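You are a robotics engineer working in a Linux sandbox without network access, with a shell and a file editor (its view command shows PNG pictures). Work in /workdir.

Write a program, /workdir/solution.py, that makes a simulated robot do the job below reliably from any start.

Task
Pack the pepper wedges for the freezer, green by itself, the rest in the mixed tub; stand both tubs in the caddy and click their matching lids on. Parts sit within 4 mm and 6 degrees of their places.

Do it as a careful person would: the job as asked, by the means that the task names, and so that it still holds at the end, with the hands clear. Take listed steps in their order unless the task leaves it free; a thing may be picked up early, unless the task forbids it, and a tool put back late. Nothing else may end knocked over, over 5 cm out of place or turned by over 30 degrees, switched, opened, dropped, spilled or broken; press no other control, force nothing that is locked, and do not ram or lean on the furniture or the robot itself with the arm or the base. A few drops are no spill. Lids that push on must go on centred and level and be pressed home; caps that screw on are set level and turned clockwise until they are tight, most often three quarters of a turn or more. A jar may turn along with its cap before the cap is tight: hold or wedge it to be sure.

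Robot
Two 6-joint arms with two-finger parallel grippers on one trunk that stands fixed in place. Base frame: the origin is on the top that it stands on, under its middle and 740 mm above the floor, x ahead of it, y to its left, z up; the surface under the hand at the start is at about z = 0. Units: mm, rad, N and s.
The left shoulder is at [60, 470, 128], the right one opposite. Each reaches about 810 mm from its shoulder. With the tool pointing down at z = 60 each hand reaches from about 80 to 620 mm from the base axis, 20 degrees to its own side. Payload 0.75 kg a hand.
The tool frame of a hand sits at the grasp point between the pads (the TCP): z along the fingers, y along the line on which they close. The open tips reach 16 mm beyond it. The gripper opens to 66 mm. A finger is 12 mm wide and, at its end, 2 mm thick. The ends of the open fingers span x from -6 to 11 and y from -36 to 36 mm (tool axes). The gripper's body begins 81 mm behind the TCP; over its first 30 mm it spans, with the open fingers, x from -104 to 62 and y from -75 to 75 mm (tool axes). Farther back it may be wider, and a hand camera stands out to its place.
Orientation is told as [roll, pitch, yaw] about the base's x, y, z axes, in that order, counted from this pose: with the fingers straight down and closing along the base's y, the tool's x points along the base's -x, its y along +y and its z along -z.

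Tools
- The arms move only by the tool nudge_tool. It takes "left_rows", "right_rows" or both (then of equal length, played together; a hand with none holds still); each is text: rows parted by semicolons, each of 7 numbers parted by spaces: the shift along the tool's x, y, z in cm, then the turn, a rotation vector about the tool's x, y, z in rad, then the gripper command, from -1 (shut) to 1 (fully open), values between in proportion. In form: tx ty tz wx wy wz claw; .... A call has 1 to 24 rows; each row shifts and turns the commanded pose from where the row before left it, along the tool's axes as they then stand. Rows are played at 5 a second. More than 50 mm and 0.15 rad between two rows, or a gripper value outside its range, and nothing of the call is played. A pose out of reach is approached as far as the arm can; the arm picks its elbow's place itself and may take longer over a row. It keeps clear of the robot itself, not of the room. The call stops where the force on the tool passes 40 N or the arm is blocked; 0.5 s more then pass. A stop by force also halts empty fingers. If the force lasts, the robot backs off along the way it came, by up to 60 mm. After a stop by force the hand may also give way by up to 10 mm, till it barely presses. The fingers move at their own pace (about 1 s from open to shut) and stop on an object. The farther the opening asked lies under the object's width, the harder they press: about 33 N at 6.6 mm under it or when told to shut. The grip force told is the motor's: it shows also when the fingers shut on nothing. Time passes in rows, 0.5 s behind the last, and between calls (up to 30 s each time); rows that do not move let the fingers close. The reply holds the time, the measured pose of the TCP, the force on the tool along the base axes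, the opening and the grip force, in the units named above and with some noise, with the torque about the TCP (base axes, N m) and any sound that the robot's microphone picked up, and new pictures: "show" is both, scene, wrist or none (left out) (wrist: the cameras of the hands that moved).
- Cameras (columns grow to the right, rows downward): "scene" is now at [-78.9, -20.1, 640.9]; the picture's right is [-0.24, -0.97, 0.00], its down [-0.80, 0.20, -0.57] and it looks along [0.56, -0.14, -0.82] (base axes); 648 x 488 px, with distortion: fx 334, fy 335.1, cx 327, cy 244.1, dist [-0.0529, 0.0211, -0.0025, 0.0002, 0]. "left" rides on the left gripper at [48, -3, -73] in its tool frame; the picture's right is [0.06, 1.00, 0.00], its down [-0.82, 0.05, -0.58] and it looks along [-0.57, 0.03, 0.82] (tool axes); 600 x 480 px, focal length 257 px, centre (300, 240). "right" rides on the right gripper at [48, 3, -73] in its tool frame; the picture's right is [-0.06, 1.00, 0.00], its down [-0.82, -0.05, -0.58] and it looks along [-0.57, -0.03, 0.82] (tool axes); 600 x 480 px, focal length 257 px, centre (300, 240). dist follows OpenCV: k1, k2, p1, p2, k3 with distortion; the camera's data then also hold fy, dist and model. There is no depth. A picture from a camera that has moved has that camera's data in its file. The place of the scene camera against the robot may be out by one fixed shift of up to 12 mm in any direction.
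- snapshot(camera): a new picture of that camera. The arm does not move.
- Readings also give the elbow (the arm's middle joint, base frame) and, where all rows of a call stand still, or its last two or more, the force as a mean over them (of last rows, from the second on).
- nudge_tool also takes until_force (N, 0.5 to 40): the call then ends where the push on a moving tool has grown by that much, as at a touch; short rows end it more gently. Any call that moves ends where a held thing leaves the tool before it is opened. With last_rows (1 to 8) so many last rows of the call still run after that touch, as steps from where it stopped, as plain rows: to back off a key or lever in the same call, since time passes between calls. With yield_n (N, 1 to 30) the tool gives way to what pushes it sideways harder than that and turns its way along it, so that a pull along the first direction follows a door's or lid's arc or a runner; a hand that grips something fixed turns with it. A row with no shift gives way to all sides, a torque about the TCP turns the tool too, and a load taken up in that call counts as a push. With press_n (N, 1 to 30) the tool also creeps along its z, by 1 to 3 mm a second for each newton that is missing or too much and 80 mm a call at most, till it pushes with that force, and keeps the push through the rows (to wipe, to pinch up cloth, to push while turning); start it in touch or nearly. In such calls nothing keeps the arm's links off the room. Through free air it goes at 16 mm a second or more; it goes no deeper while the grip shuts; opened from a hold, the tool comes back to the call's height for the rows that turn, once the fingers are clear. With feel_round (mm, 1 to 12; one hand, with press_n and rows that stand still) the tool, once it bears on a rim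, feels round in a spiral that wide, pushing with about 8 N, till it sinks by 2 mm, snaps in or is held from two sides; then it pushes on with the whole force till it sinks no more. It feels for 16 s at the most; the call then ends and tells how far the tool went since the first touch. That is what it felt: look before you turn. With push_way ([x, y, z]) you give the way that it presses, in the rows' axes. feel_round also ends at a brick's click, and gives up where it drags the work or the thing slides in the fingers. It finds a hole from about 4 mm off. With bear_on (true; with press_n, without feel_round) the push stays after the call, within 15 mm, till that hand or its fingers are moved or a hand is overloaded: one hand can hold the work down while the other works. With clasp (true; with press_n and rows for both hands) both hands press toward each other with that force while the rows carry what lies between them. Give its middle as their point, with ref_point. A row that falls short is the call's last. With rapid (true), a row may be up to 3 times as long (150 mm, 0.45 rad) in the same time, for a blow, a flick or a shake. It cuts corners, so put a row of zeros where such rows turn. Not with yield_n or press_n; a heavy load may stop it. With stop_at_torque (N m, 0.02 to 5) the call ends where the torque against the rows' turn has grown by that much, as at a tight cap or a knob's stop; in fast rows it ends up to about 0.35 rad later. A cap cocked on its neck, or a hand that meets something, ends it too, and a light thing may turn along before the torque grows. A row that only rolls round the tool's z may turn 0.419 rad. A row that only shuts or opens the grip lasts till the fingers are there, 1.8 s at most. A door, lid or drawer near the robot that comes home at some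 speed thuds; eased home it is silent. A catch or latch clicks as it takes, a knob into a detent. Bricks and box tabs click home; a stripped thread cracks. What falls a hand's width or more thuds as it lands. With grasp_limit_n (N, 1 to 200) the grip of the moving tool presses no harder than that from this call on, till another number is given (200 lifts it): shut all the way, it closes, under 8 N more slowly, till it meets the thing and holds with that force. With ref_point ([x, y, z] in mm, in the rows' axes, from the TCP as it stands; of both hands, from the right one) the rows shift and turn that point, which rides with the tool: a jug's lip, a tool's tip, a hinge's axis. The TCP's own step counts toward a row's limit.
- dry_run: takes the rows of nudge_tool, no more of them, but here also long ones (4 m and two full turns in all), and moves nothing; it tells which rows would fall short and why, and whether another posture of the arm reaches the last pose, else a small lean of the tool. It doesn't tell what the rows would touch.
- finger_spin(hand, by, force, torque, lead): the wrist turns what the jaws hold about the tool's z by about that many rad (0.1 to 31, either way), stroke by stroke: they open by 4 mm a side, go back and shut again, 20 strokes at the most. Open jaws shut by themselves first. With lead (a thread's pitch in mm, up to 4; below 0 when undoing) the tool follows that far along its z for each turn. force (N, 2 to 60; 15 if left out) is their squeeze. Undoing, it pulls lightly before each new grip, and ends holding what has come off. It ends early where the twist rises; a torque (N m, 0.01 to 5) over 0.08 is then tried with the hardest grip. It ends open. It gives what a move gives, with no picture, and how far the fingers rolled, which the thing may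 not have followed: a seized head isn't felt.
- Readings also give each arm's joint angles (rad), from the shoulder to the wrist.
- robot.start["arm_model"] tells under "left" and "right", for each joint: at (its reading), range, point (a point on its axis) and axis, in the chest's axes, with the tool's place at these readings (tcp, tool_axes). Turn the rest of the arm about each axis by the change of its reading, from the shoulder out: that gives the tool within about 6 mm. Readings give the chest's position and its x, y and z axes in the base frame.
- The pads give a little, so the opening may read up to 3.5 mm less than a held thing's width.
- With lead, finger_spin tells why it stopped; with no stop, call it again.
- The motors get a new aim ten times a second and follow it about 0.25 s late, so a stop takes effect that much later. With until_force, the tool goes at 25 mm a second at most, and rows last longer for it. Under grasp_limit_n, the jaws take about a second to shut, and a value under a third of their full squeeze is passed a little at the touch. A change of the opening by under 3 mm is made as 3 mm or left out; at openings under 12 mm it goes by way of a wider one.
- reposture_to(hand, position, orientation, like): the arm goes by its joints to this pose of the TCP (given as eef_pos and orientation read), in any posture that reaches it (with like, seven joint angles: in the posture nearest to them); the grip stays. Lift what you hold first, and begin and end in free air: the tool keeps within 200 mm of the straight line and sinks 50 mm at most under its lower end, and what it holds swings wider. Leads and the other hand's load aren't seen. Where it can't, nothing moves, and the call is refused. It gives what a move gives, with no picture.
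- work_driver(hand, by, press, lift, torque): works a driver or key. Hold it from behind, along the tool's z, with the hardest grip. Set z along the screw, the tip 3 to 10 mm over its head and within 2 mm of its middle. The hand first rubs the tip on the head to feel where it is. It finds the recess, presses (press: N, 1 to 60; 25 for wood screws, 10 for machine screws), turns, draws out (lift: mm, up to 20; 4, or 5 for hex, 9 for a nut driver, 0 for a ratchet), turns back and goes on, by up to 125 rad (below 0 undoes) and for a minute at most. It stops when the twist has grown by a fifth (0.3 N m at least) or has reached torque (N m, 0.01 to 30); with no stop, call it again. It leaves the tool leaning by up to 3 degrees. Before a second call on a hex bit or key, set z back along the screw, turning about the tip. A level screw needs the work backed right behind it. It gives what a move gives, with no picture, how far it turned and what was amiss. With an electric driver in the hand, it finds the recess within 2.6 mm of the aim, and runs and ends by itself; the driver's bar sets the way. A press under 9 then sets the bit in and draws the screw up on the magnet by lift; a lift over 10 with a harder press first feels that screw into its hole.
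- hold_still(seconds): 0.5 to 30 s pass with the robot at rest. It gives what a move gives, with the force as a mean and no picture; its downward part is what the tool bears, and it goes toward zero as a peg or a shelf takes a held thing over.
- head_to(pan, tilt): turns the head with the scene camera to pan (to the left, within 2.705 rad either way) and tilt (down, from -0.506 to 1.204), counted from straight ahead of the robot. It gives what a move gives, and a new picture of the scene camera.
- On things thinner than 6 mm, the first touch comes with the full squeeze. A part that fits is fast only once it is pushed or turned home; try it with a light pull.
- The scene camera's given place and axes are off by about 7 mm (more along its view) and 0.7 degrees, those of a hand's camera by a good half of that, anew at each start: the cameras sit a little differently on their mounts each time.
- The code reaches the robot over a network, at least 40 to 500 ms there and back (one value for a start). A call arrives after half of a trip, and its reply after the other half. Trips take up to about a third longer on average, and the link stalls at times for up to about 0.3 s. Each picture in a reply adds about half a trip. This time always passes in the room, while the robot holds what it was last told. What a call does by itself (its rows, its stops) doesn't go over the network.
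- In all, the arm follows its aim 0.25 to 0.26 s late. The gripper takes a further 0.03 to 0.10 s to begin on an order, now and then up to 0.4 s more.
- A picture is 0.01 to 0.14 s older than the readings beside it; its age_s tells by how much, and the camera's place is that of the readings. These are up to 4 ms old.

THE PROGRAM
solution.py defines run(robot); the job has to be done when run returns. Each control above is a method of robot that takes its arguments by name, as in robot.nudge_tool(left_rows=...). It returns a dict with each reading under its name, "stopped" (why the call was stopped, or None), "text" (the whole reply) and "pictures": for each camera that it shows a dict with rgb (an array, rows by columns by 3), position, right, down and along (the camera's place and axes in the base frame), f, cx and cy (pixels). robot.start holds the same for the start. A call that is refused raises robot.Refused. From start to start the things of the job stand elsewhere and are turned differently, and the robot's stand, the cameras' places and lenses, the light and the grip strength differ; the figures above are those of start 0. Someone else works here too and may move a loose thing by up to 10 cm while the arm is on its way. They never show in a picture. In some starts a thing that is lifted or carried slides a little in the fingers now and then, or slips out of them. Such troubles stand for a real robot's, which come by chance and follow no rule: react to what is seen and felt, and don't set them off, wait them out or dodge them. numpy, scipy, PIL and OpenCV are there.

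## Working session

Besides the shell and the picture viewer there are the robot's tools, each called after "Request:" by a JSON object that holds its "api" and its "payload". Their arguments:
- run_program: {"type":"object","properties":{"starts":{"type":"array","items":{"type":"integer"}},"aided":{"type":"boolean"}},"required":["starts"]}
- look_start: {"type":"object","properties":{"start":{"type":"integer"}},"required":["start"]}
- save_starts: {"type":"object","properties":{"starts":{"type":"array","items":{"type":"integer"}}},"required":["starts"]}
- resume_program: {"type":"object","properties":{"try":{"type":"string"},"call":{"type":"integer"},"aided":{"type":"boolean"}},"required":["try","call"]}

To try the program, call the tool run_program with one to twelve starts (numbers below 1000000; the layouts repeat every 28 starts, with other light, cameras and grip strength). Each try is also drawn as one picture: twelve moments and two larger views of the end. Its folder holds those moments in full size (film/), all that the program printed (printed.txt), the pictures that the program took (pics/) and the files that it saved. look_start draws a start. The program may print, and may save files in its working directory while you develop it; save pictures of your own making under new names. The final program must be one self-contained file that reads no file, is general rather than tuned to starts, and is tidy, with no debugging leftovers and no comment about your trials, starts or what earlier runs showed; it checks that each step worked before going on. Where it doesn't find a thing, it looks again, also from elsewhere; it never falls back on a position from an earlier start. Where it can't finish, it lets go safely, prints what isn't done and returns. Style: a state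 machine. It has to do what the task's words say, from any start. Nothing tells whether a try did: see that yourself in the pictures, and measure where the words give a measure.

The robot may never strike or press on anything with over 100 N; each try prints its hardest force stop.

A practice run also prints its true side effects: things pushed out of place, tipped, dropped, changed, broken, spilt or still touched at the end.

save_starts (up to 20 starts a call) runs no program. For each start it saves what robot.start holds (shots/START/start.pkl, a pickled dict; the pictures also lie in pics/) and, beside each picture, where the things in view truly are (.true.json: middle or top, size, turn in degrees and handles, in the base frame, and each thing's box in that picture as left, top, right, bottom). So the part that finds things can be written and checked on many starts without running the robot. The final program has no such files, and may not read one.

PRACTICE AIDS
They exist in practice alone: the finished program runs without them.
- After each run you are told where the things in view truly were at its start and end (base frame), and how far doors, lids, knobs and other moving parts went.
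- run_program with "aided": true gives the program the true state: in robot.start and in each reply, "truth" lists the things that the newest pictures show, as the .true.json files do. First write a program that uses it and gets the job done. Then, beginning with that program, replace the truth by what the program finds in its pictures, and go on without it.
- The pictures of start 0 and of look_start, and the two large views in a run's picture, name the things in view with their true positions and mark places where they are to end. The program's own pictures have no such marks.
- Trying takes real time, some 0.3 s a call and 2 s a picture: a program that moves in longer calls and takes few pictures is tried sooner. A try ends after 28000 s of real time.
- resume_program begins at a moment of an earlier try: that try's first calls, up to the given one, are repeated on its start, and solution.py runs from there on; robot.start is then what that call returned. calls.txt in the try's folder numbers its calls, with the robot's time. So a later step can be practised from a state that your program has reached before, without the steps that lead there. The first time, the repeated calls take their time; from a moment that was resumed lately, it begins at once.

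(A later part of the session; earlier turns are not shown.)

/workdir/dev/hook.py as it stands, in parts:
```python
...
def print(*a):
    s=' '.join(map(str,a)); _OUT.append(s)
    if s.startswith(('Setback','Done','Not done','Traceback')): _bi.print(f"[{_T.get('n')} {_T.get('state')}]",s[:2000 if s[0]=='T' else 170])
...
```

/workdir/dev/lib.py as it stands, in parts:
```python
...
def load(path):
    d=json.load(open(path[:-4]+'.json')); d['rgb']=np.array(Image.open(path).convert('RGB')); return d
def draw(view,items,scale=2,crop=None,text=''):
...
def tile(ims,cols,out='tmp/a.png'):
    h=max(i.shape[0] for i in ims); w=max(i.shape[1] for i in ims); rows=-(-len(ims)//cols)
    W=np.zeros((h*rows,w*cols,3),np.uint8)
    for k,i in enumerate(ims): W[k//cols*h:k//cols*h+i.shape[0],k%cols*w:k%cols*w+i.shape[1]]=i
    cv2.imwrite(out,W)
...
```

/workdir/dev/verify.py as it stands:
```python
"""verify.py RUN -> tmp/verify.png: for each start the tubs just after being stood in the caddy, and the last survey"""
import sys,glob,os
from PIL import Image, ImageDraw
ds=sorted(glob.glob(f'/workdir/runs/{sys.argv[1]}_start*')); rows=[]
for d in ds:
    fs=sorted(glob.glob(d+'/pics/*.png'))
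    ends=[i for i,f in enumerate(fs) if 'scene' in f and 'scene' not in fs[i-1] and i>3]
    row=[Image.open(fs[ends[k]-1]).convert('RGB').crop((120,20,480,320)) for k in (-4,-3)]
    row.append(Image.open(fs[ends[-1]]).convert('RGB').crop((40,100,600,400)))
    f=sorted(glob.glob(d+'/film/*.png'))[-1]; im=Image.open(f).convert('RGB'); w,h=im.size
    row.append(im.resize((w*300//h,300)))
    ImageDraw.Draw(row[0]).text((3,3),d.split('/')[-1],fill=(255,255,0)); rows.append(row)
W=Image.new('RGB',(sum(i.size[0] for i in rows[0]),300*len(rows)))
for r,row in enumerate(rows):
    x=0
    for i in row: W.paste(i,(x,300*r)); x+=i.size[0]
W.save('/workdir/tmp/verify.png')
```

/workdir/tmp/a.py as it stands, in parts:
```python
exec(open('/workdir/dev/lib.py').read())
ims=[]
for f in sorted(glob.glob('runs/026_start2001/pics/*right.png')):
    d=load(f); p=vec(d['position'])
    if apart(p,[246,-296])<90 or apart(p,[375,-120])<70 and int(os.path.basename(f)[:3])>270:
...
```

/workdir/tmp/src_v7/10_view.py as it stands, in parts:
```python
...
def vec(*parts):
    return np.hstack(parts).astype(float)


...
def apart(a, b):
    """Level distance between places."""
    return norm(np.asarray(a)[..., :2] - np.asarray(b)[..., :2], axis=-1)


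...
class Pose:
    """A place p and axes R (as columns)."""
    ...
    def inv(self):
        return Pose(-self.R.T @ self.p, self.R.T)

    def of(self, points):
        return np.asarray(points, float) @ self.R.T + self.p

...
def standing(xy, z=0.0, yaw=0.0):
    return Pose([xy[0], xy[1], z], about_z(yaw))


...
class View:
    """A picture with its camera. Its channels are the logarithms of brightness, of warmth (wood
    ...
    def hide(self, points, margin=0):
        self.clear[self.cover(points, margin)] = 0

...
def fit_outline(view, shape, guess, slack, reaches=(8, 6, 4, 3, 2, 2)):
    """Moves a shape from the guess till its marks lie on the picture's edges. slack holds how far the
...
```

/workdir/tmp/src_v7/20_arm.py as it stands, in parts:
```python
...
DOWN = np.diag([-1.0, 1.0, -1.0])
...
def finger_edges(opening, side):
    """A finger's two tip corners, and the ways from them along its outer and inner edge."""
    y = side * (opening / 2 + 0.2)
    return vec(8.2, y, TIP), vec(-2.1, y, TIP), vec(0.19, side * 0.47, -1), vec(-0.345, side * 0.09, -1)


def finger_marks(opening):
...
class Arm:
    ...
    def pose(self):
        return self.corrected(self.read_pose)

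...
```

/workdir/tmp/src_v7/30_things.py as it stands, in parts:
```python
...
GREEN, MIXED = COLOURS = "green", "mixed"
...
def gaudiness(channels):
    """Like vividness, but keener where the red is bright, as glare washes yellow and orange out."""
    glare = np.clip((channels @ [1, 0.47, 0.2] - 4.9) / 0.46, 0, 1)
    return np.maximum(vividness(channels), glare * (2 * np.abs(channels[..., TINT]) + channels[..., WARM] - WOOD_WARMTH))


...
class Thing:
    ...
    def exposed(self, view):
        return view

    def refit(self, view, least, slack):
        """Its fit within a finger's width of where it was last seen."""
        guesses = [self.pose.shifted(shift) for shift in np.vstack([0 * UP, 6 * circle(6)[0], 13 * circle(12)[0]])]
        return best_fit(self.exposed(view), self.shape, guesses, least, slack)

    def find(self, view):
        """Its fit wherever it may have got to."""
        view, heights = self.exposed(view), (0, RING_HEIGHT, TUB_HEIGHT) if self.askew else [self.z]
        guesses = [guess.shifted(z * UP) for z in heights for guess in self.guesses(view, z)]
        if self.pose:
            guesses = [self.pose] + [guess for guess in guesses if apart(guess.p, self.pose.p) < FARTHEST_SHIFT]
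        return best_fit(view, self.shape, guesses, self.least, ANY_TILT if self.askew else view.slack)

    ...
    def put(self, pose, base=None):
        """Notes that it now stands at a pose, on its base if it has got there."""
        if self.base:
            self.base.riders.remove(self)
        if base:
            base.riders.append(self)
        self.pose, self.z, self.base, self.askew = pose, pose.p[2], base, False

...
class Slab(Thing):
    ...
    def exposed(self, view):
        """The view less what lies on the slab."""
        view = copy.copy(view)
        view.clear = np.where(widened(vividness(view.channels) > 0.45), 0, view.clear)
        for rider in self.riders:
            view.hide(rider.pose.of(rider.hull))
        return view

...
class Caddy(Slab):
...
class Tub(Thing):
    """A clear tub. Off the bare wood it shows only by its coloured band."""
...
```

View /workdir/tmp/a.png

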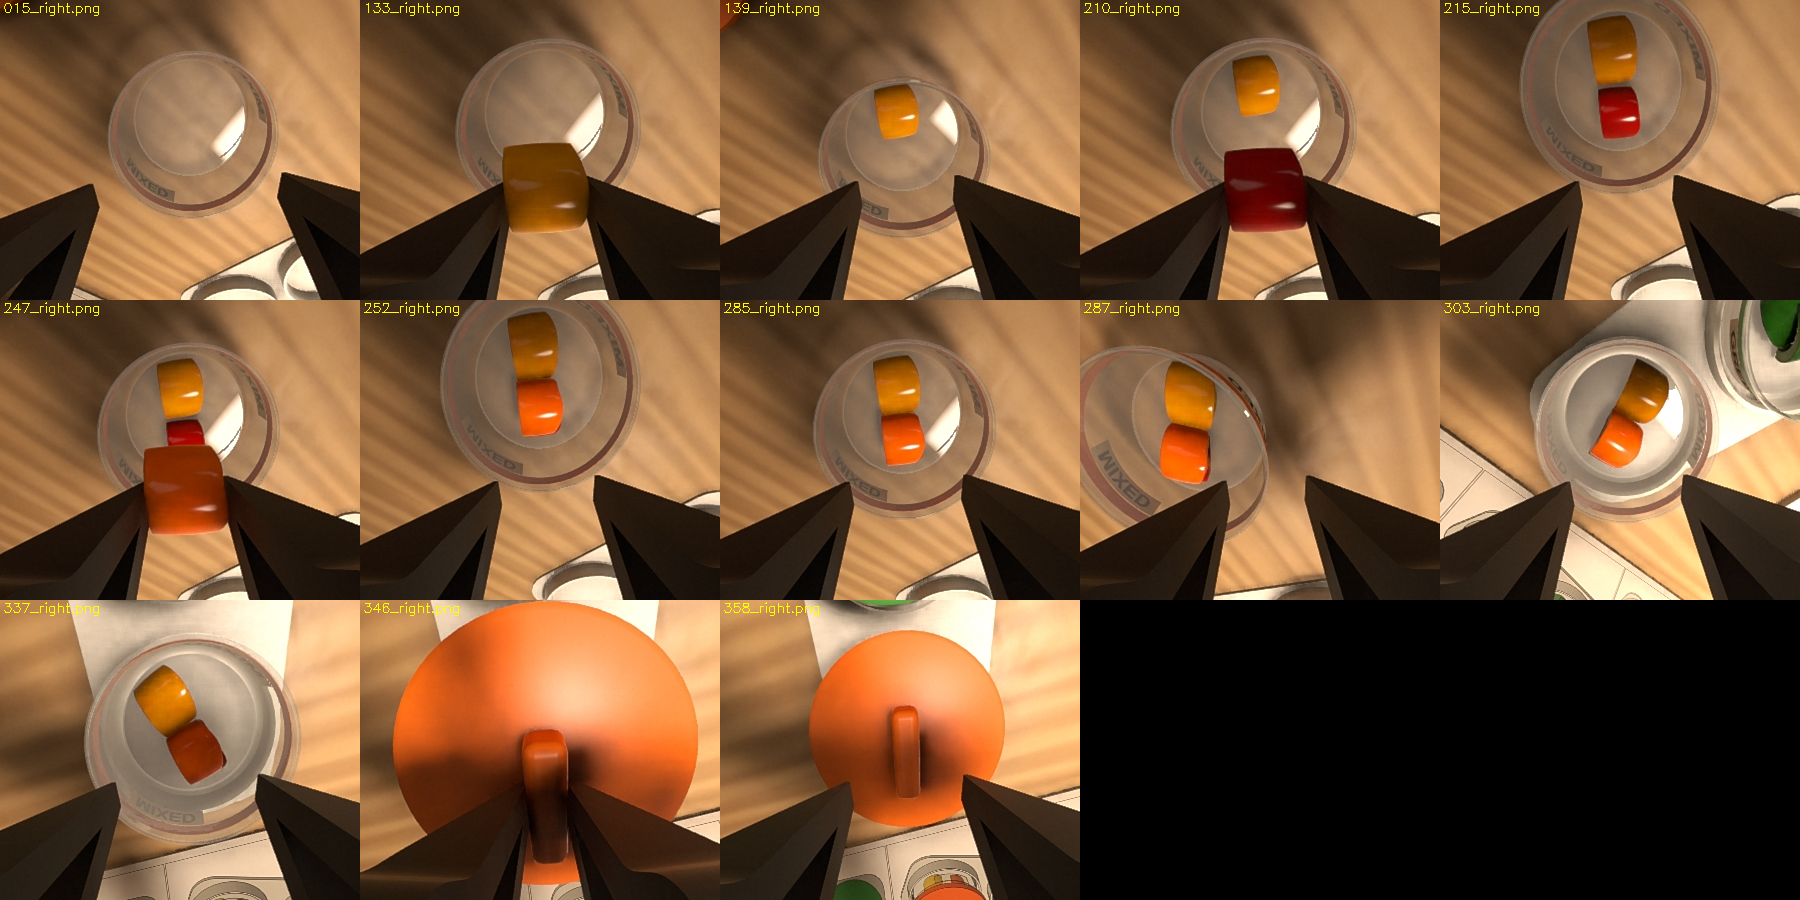

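Request:
{"api": "run_program", "payload": {"starts": [2005,2006,2007,2008,2009]}}

```text
start 2005: the program ran to its end; ended at 573 s after 277 calls; force stops 0; side effects: none; picture: runs/027_start2005/film.png
truly, at the start (base frame, mm): freezer caddy middle [376.0, -156.0, 11.0], turned -89.0 degrees; green pepper tub middle [244.0, -322.0, 27.0], turned 95.0 degrees; mixed pepper tub middle [444.0, -379.0, 27.0], turned -99.0 degrees; green pepper wedge middle [253.0, -75.0, 8.0], turned 31.0 degrees; green pepper wedge middle [231.0, 97.0, 18.0], turned -47.0 degrees; green pepper wedge middle [500.0, -62.0, 8.0], turned 166.0 degrees; red pepper wedge middle [156.0, 104.0, 18.0], turned 33.0 degrees; orange pepper wedge middle [216.0, 17.0, 18.0], turned -73.0 degrees; yellow pepper wedge middle [335.0, 41.0, 18.0], turned -109.0 degrees; tub lid middle [599.0, -528.0, 13.0], turned 9.0 degrees; tub lid middle [249.0, -483.0, 13.0], turned -160.0 degrees; small white chopping board middle [262.0, 84.0, 5.0], turned -93.0 degrees; rice ball middle [303.0, 279.0, 23.0], turned -90.0 degrees; rice ball middle [373.0, 289.0, 23.0], turned -20.0 degrees; rice ball middle [443.0, 279.0, 23.0], turned 50.0 degrees; oblong plate middle [373.0, 284.0, 6.0], turned -90.0 degrees
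truly, at the end (base frame, mm): freezer caddy middle [379.0, -157.0, 11.0], turned -88.0 degrees; green pepper tub middle [379.0, -100.0, 31.0], turned 91.0 degrees; mixed pepper tub middle [383.0, -216.0, 31.0], turned -68.0 degrees; green pepper wedge middle [363.0, -113.0, 16.0], turned 37.0 degrees; green pepper wedge middle [382.0, -94.0, 23.0], turned -141.0 degrees; red pepper wedge middle [378.0, -195.0, 16.0], turned 117.0 degrees; orange pepper wedge middle [368.0, -232.0, 16.0], turned -131.0 degrees; yellow pepper wedge middle [385.0, -208.0, 23.0], turned -62.0 degrees; tub lid middle [379.0, -100.0, 65.0], turned 95.0 degrees; tub lid middle [383.0, -216.0, 65.0], turned -86.0 degrees; pepper roaster middle [358.0, 509.0, 16.0], turned -90.0 degrees; rice ball middle [303.0, 279.0, 23.0], turned -90.0 degrees; rice ball middle [373.0, 289.0, 23.0], turned -20.0 degrees; cored yellow pepper middle [290.0, 726.0, 38.0], turned -84.0 degrees; oblong plate middle [373.0, 284.0, 6.0], turned -90.0 degrees; cored green pepper middle [378.0, 726.0, 38.0], turned -78.0 degrees
Done: both tubs are packed, in the caddy and shut.

start 2006: the program ran to its end; ended at 577 s after 319 calls; force stops 0; side effects: none; picture: runs/027_start2006/film.png
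truly, at the start (base frame, mm): freezer caddy middle [388.0, -121.0, 11.0], turned -90.0 degrees; green pepper tub middle [285.0, -324.0, 27.0], turned 2.0 degrees; mixed pepper tub middle [425.0, -313.0, 27.0], turned -94.0 degrees; green pepper wedge middle [242.0, 125.0, 8.0], turned 124.0 degrees; green pepper wedge middle [414.0, 214.0, 8.0], turned 113.0 degrees; green pepper wedge middle [479.0, 45.0, 18.0], turned -96.0 degrees; red pepper wedge middle [344.0, 239.0, 8.0], turned -72.0 degrees; orange pepper wedge middle [416.0, 35.0, 18.0], turned 42.0 degrees; yellow pepper wedge middle [523.0, 190.0, 8.0], turned 153.0 degrees; tub lid middle [594.0, -445.0, 13.0], turned -162.0 degrees; tub lid middle [357.0, -464.0, 13.0], turned -58.0 degrees; small white chopping board middle [380.0, 103.0, 5.0], turned -90.0 degrees; rice ball middle [303.0, 329.0, 23.0], turned -90.0 degrees; rice ball middle [373.0, 339.0, 23.0], turned -20.0 degrees; rice ball middle [443.0, 329.0, 23.0], turned 50.0 degrees; oblong plate middle [373.0, 334.0, 6.0], turned -90.0 degrees
truly, at the end (base frame, mm): freezer caddy middle [389.0, -119.0, 11.0], turned -90.0 degrees; green pepper tub middle [387.0, -63.0, 31.0], turned 16.0 degrees; mixed pepper tub middle [391.0, -177.0, 31.0], turned -83.0 degrees; green pepper wedge middle [400.0, -48.0, 16.0], turned 52.0 degrees; green pepper wedge middle [393.0, -58.0, 23.0], turned -127.0 degrees; red pepper wedge middle [404.0, -169.0, 16.0], turned -145.0 degrees; yellow pepper wedge middle [374.0, -191.0, 16.0], turned 38.0 degrees; tub lid middle [387.0, -63.0, 65.0], turned -87.0 degrees; tub lid middle [391.0, -177.0, 65.0], turned 93.0 degrees; pepper roaster middle [358.0, 559.0, 16.0], turned -90.0 degrees; rice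 ball middle [303.0, 329.0, 23.0], turned -90.0 degrees; rice ball middle [373.0, 339.0, 23.0], turned -20.0 degrees; oblong plate middle [373.0, 334.0, 6.0], turned -90.0 degrees; rice ball middle [443.0, 329.0, 23.0], turned 50.0 degrees; leaflet middle [632.0, 539.0, 133.0], turned -90.0 degrees; bamboo chopping board middle [378.0, 821.0, 5.0], turned -90.0 degrees
Done: both tubs are packed, in the caddy and shut.

start 2007: the program ran to its end; ended at 534 s after 295 calls; force stops 0; side effects: none; picture: runs/027_start2007/film.png
truly, at the start (base frame, mm): freezer caddy middle [194.0, -165.0, 11.0], turned 3.0 degrees; green pepper tub middle [249.0, -336.0, 27.0], turned -100.0 degrees; mixed pepper tub middle [376.0, -303.0, 27.0], turned -86.0 degrees; green pepper wedge middle [231.0, 2.0, 11.0], turned -95.0 degrees; green pepper wedge middle [344.0, 226.0, 8.0], turned 43.0 degrees; green pepper wedge middle [325.0, -1.0, 11.0], turned 7.0 degrees; red pepper wedge middle [234.0, 95.0, 18.0], turned -28.0 degrees; orange pepper wedge middle [294.0, 57.0, 18.0], turned 112.0 degrees; yellow pepper wedge middle [488.0, 164.0, 8.0], turned -47.0 degrees; tub lid middle [475.0, -485.0, 13.0], turned 142.0 degrees; tub lid middle [240.0, -470.0, 13.0], turned -3.0 degrees; small white chopping board middle [266.0, 96.0, 5.0], turned -96.0 degrees; leaflet middle [544.0, -143.0, 133.0], turned -90.0 degrees; rice ball middle [253.0, 329.0, 23.0], turned -90.0 degrees; rice ball middle [323.0, 339.0, 23.0], turned -20.0 degrees; rice ball middle [393.0, 329.0, 23.0], turned 50.0 degrees
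truly, at the end (base frame, mm): freezer caddy middle [195.0, -163.0, 11.0], turned 3.0 degrees; green pepper tub middle [251.0, -162.0, 31.0], turned -70.0 degrees; mixed pepper tub middle [137.0, -168.0, 31.0], turned -38.0 degrees; green pepper wedge middle [244.0, -182.0, 16.0], turned -99.0 degrees; green pepper wedge middle [261.0, -139.0, 23.0], turned -123.0 degrees; red pepper wedge middle [134.0, -143.0, 22.0], turned -28.0 degrees; orange pepper wedge middle [128.0, -156.0, 19.0], turned 141.0 degrees; yellow pepper wedge middle [125.0, -185.0, 16.0], turned -116.0 degrees; tub lid middle [251.0, -162.0, 65.0], turned -179.0 degrees; tub lid middle [137.0, -168.0, 65.0], turned 1.0 degrees; pepper roaster middle [308.0, 559.0, 16.0], turned -90.0 degrees; rice ball middle [323.0, 339.0, 23.0], turned -20.0 degrees; rice ball middle [253.0, 329.0, 23.0], turned -90.0 degrees; oblong plate middle [323.0, 334.0, 6.0], turned -90.0 degrees; rice ball middle [393.0, 329.0, 23.0], turned 50.0 degrees; leaflet middle [582.0, 539.0, 133.0], turned -90.0 degrees
Done: both tubs are packed, in the caddy and shut.

start 2008: the program ran to its end; ended at 641 s after 315 calls; force stops 0; side effects: none; picture: runs/027_start2008/film.png
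truly, at the start (base frame, mm): freezer caddy middle [170.0, -118.0, 11.0], turned 168.0 degrees; green pepper tub middle [236.0, -292.0, 27.0], turned -78.0 degrees; mixed pepper tub middle [389.0, -267.0, 27.0], turned -89.0 degrees; green pepper wedge middle [165.0, 92.0, 8.0], turned -164.0 degrees; green pepper wedge middle [273.0, 229.0, 8.0], turned -165.0 degrees; green pepper wedge middle [407.0, 106.0, 18.0], turned -46.0 degrees; red pepper wedge middle [246.0, 179.0, 18.0], turned 18.0 degrees; orange pepper wedge middle [341.0, 91.0, 18.0], turned 152.0 degrees; yellow pepper wedge middle [419.0, 166.0, 18.0], turned 12.0 degrees; tub lid middle [481.0, -398.0, 13.0], turned 164.0 degrees; tub lid middle [265.0, -438.0, 13.0], turned 173.0 degrees; small white chopping board middle [331.0, 101.0, 5.0], turned -96.0 degrees; leaflet middle [579.0, -84.0, 133.0], turned -88.0 degrees; rice ball middle [393.0, 329.0, 23.0], turned 50.0 degrees; rice ball middle [323.0, 339.0, 23.0], turned -20.0 degrees; rice ball middle [253.0, 329.0, 23.0], turned -90.0 degrees
truly, at the end (base frame, mm): freezer caddy middle [170.0, -123.0, 11.0], turned 167.0 degrees; green pepper tub middle [113.0, -111.0, 31.0], turned -35.0 degrees; mixed pepper tub middle [226.0, -138.0, 31.0], turned -57.0 degrees; red pepper wedge middle [233.0, -135.0, 23.0], turned -119.0 degrees; tub lid middle [113.0, -111.0, 65.0], turned 169.0 degrees; tub lid middle [226.0, -138.0, 65.0], turned 170.0 degrees; pepper roaster middle [308.0, 559.0, 16.0], turned -90.0 degrees; rice ball middle [323.0, 339.0, 23.0], turned -20.0 degrees; rice ball middle [253.0, 329.0, 23.0], turned -90.0 degrees; oblong plate middle [323.0, 334.0, 6.0], turned -90.0 degrees; rice ball middle [393.0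, 329.0, 23.0], turned 50.0 degrees; leaflet middle [582.0, 539.0, 133.0], turned -90.0 degrees
Done: both tubs are packed, in the caddy and shut.

start 2009: the program ran to its end; ended at 697 s after 324 calls; force stops 0; side effects: none; picture: runs/027_start2009/film.png
truly, at the start (base frame, mm): freezer caddy middle [327.0, -43.0, 11.0], turned 2.0 degrees; green pepper tub middle [229.0, -222.0, 27.0], turned -15.0 degrees; mixed pepper tub middle [389.0, -263.0, 27.0], turned -38.0 degrees; green pepper wedge middle [220.0, 65.0, 8.0], turned 103.0 degrees; green pepper wedge middle [342.0, 198.0, 13.0], turned 85.0 degrees; green pepper wedge middle [474.0, 90.0, 23.0], turned -118.0 degrees; red pepper wedge middle [203.0, 132.0, 8.0], turned -21.0 degrees; orange pepper wedge middle [303.0, 58.0, 18.0], turned 142.0 degrees; yellow pepper wedge middle [486.0, 130.0, 18.0], turned -4.0 degrees; tub lid middle [471.0, -431.0, 13.0], turned 7.0 degrees; tub lid middle [311.0, -426.0, 13.0], turned 93.0 degrees; small white chopping board middle [394.0, 123.0, 5.0], turned -88.0 degrees; leaflet middle [631.0, -94.0, 133.0], turned -90.0 degrees; rice ball middle [303.0, 329.0, 23.0], turned -90.0 degrees; rice ball middle [373.0, 339.0, 23.0], turned -20.0 degrees; rice ball middle [443.0, 329.0, 23.0], turned 50.0 degrees
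truly, at the end (base frame, mm): freezer caddy middle [332.0, -40.0, 11.0], turned 3.0 degrees; green pepper tub middle [390.0, -37.0, 31.0], turned -14.0 degrees; mixed pepper tub middle [274.0, -45.0, 31.0], turned -70.0 degrees; yellow pepper wedge middle [299.0, -46.0, 23.0], turned 176.0 degrees; tub lid middle [390.0, -37.0, 65.0], turned 3.0 degrees; tub lid middle [274.0, -45.0, 65.0], turned 3.0 degrees; pepper roaster middle [358.0, 559.0, 16.0], turned -90.0 degrees; rice ball middle [303.0, 329.0, 23.0], turned -90.0 degrees; rice ball middle [373.0, 339.0, 23.0], turned -20.0 degrees; oblong plate middle [373.0, 334.0, 6.0], turned -90.0 degrees; rice ball middle [443.0, 329.0, 23.0], turned 50.0 degrees; cored yellow pepper middle [290.0, 776.0, 38.0], turned -84.0 degrees; cored green pepper middle [378.0, 776.0, 38.0], turned -78.0 degrees; leaflet middle [632.0, 539.0, 133.0], turned -90.0 degrees; cored red pepper middle [466.0, 775.0, 38.0], turned -90.0 degrees; bamboo chopping board middle [378.0, 821.0, 5.0], turned -90.0 degrees
Setback: the caddy is not where it was
Done: both tubs are packed, in the caddy and shut.
```

```bash
cd /workdir; cp solution.py tmp/solution_v7.py; python3 dev/verify.py 027
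```

```text
(no output)
```

View /workdir/tmp/verify.png

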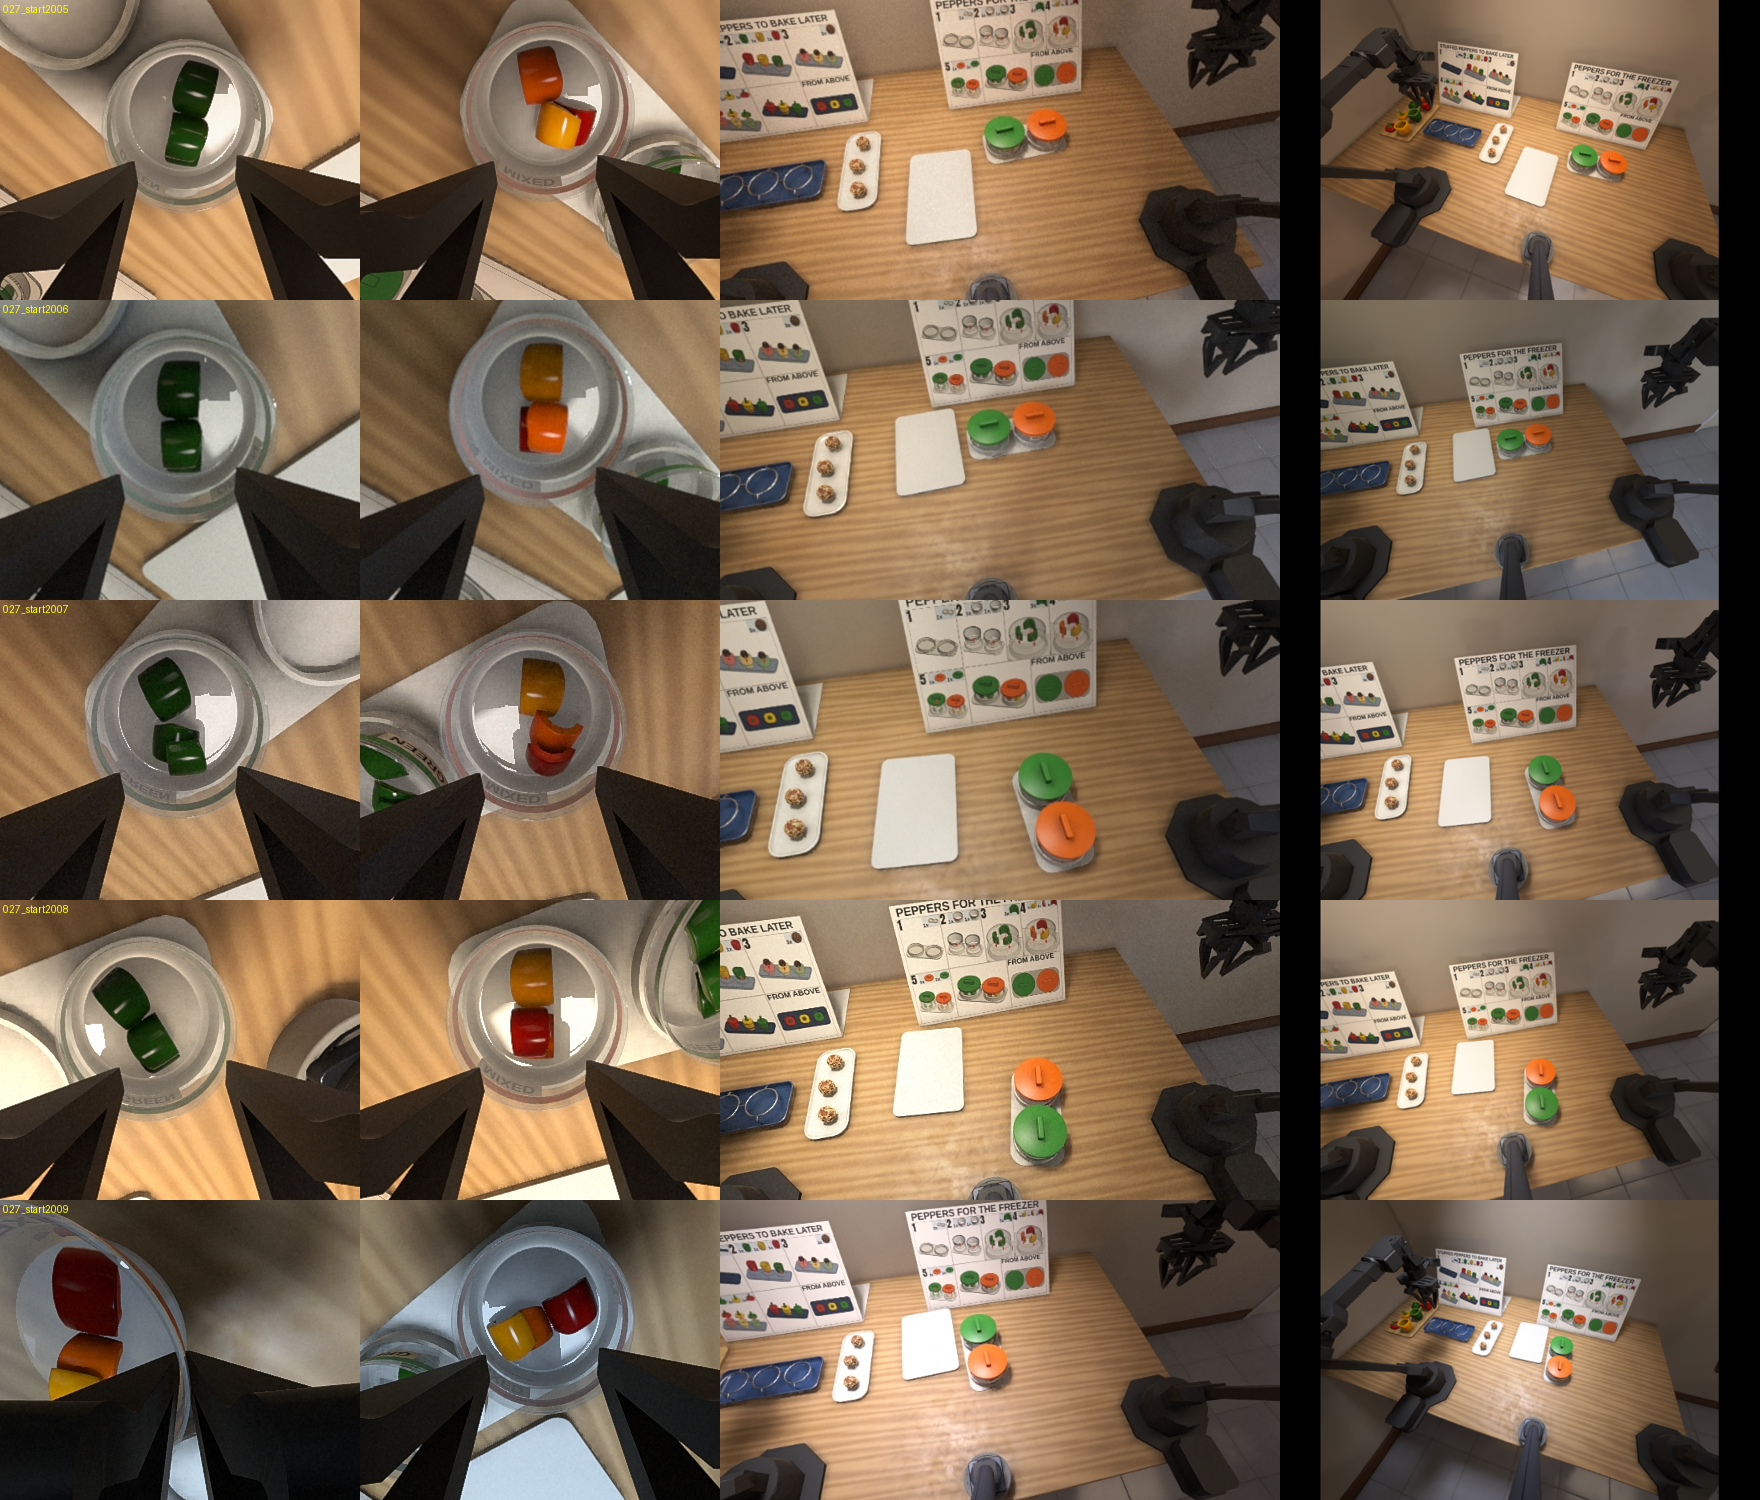

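```bash
cd /workdir; cat > dev/drops.py <<'E'
"""drops.py RUN[_startN] -> tmp/a.png: each picture in which the right hand holds a wedge over a tub, and the one after"""
import sys
exec(open('/workdir/dev/lib.py').read())
rows=[]
for d in sorted(glob.glob(f'/workdir/runs/{sys.argv[1]}*')):
    fs=sorted(glob.glob(d+'/pics/*.png'))[3:]; row=[]
    for a,b in zip(fs,fs[1:]):
        if 'right' in a and 'right' in b:
            A,B=load(a),load(b); g=lambda P:(gaudiness(View(P).channels)[180:230,285:315]>.5).mean()
            if g(A)>.8 and A['position'][2]>180 and B['position'][2]>170 and g(B)<.5 and int(b[-13:-10])-int(a[-13:-10])<9 and apart(vec(A['position']),vec(B['position']))<70:
                im=np.vstack([cv2.resize(P['rgb'][30:270,160:440,::-1],None,fx=.7,fy=.7) for P in(A,B)]).copy()
                cv2.putText(im,d[-4:]+a[-14:-10],(3,12),0,.45,(0,255,255)); row.append(im)
    print(d,len(row)); rows+=(row+[np.zeros_like(row[0])]*8)[:8]
tile(rows,8)
E
python3 dev/drops.py 027
```

```text
/workdir/runs/027_start2005 6
/workdir/runs/027_start2006 6
/workdir/runs/027_start2007 6
/workdir/runs/027_start2008 6
/workdir/runs/027_start2009 1
```

View /workdir/tmp/a.png

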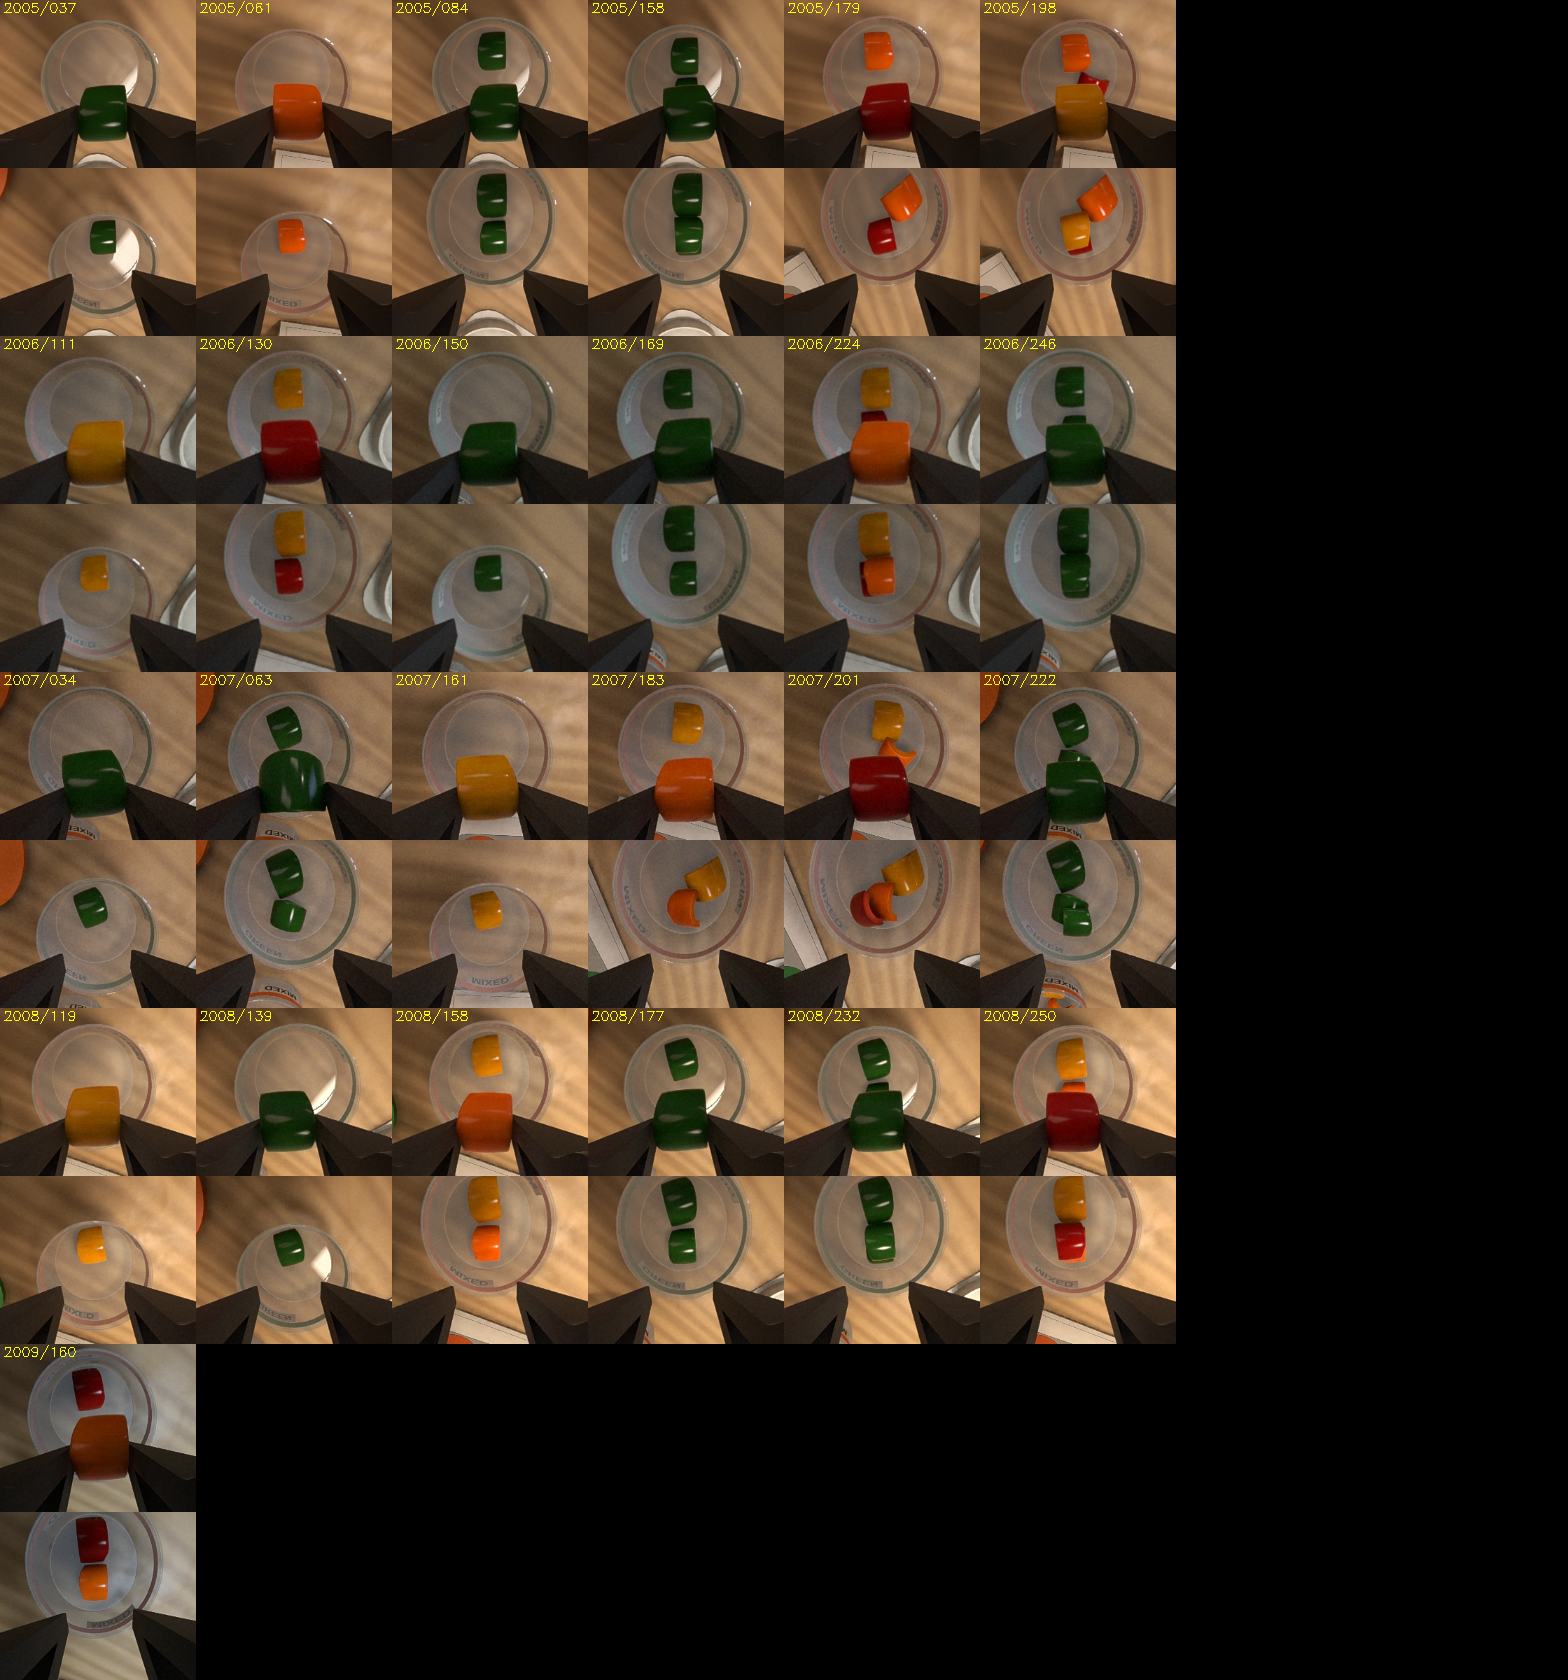

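```bash
cd /workdir; cat > tmp/a.py <<'E'
exec(open('/workdir/dev/lib.py').read())
ims=[]
for f in sorted(glob.glob('runs/027_start2009/pics/*right.png')):
    d=load(f); v=View(d)
    im=cv2.resize(d['rgb'][:330,60:540,::-1],None,fx=.45,fy=.45).copy(); cv2.putText(im,f[-13:-10],(3,12),0,.45,(0,255,255)); ims.append(im)
print(len(ims)); tile(ims,8)
E
python3 tmp/a.py
```

```text
53
```

View /workdir/tmp/a.png

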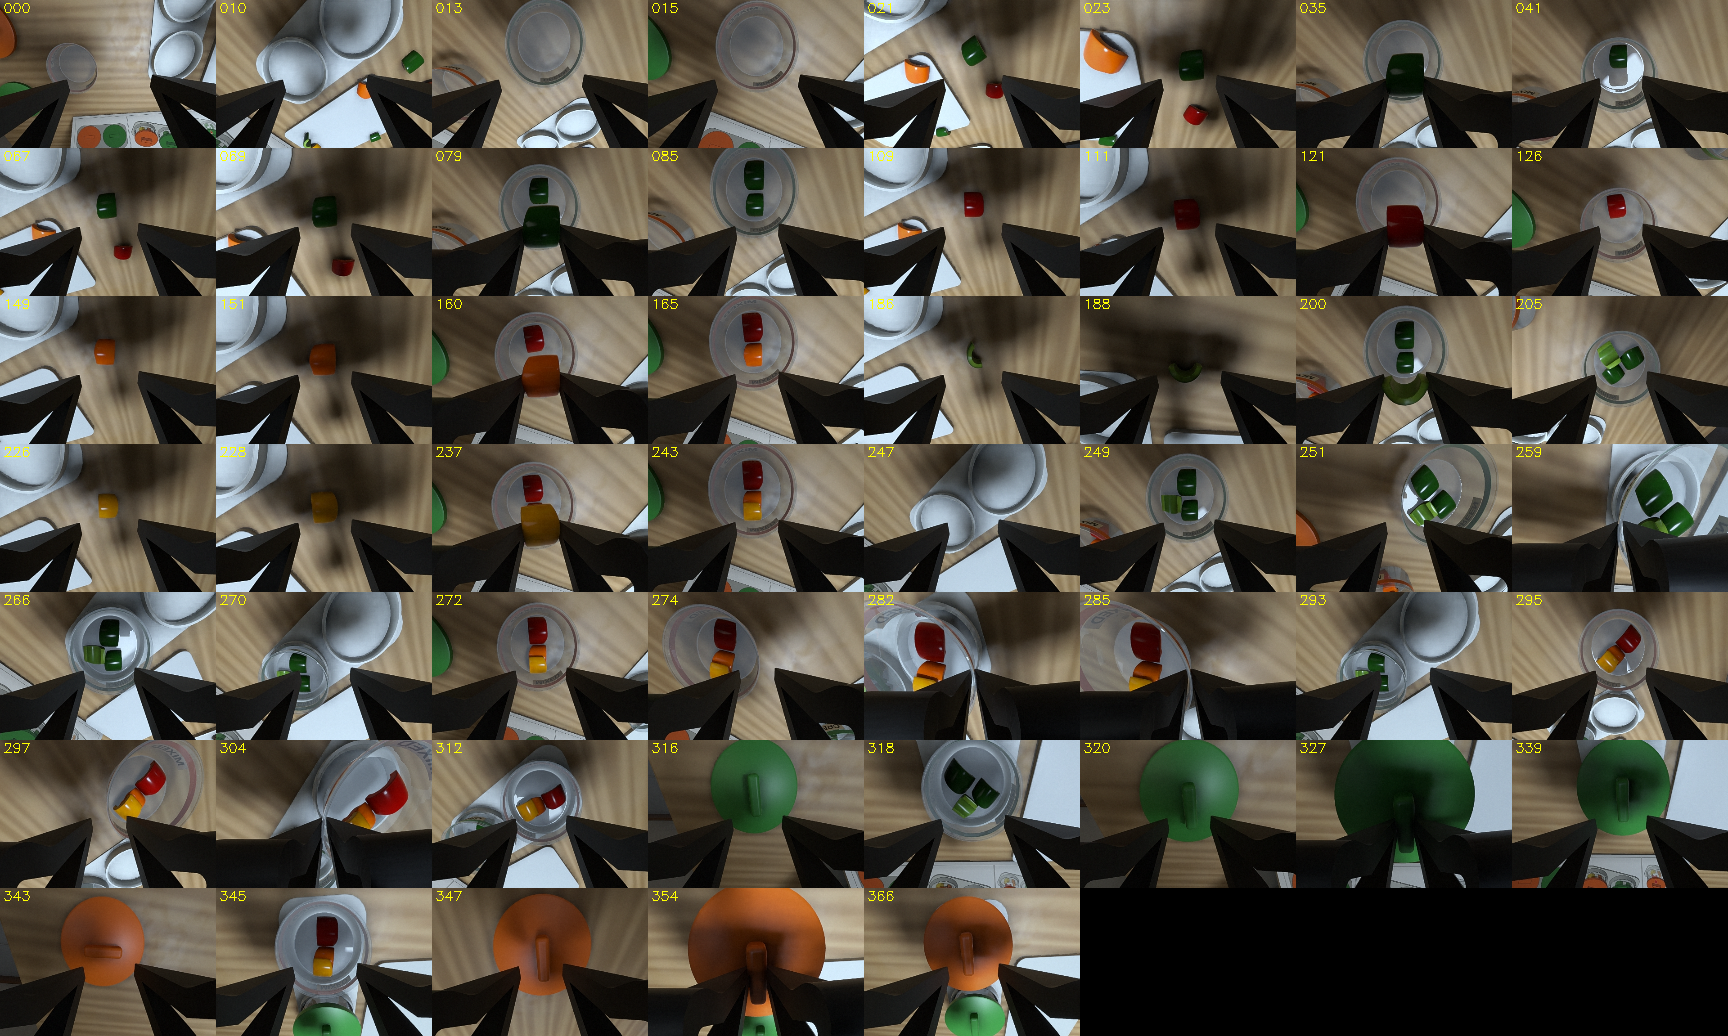

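```bash
cd /workdir; cat >> dev/lib.py <<'E'
_MOUNTS={}
def plain_view(f,opening):
    """View of a hand picture from a run without a log: mount calibrated, no tilt correction."""
    run=f.split('/pics/')[0]; side=f.split('_')[-1][:-4]
    if (run,side) not in _MOUNTS:
        st=pickle.load(open('/workdir/shots/0/start.pkl','rb'))
        read=Pose(st[side+'_eef_pos'],Rotation.from_euler('xyz',st[side+'_orientation']).as_matrix()@DOWN)
        given=read.inv()*View(st['pictures'][side]).camera
        v0=View(load(run+f'/pics/000_{side}.png'),given); rows=finger_marks(66)
        b=max((fit_outline(v0,lambda e:rows,Pose([x,y,0]),[4,4,4,.005,.005,.005],(12,8,5,3,2)) for x,y in((0,0),(-5,-4),(-5,4),(5,-4),(5,4))),key=lambda f:f.merit)
        _MOUNTS[run,side]=given,b.pose.inv()*given,b.merit
    given,mount,_=_MOUNTS[run,side]; v=View(load(f)); v.tool=v.read=v.camera*given.inv(); v.camera=v.tool*mount; v.slack=(20,20,8,.04,.04,.1)
    for s in (-1,1):
        a,b,o,i=finger_edges(opening,s); v.hide(v.tool.of([a,b,a+60*o,b+60*i,b+90*i,a+60*o+[-80,0,0]]),4)
    return v
E
cat > tmp/a.py <<'E'
exec(open('/workdir/dev/lib.py').read())
R='runs/027_start2009/pics/%03d_right.png'
ims=[]
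for a,b in((270,282),(293,304)):
    v=plain_view(R%a,40); c=Caddy(); c.pose=standing([327,-43],0,0.03); f=c.find(v); print(_MOUNTS[R[:18],'right'][2],f.merit,f.pose.p,np.degrees(f.pose.R[:2,2]))
    c.pose=f.pose; tub=Tub(GREEN); tub.put(Pose(c.pose.of([57,0,4]),c.pose.R),c)
    v=plain_view(R%b,2); g=c.refit(v,0,(8,8,2,.012,.012,.05)); print(g.merit,g.shown,g.matched,g.pose.p-f.pose.p)
    ims.append(draw(c.exposed(v),[(g.pose,c.shape)],1.5))
tile(ims,2)
E
python3 tmp/a.py
```

```text
0.9714729663653251 0.4787638854020404 [332.68 -47.33  -0.94] [-1.84  2.39]
0.22595926129689212 0.32786885245901637 0.39462088475624724 [0.35 3.55 1.6 ]
0.9714729663653251 0.5005407748342579 [332.78 -47.6   -1.09] [-1.78  2.45]
0.2699298418534642 0.27483443708609273 0.5148910294814282 [-0.57  0.44 -0.71]
```

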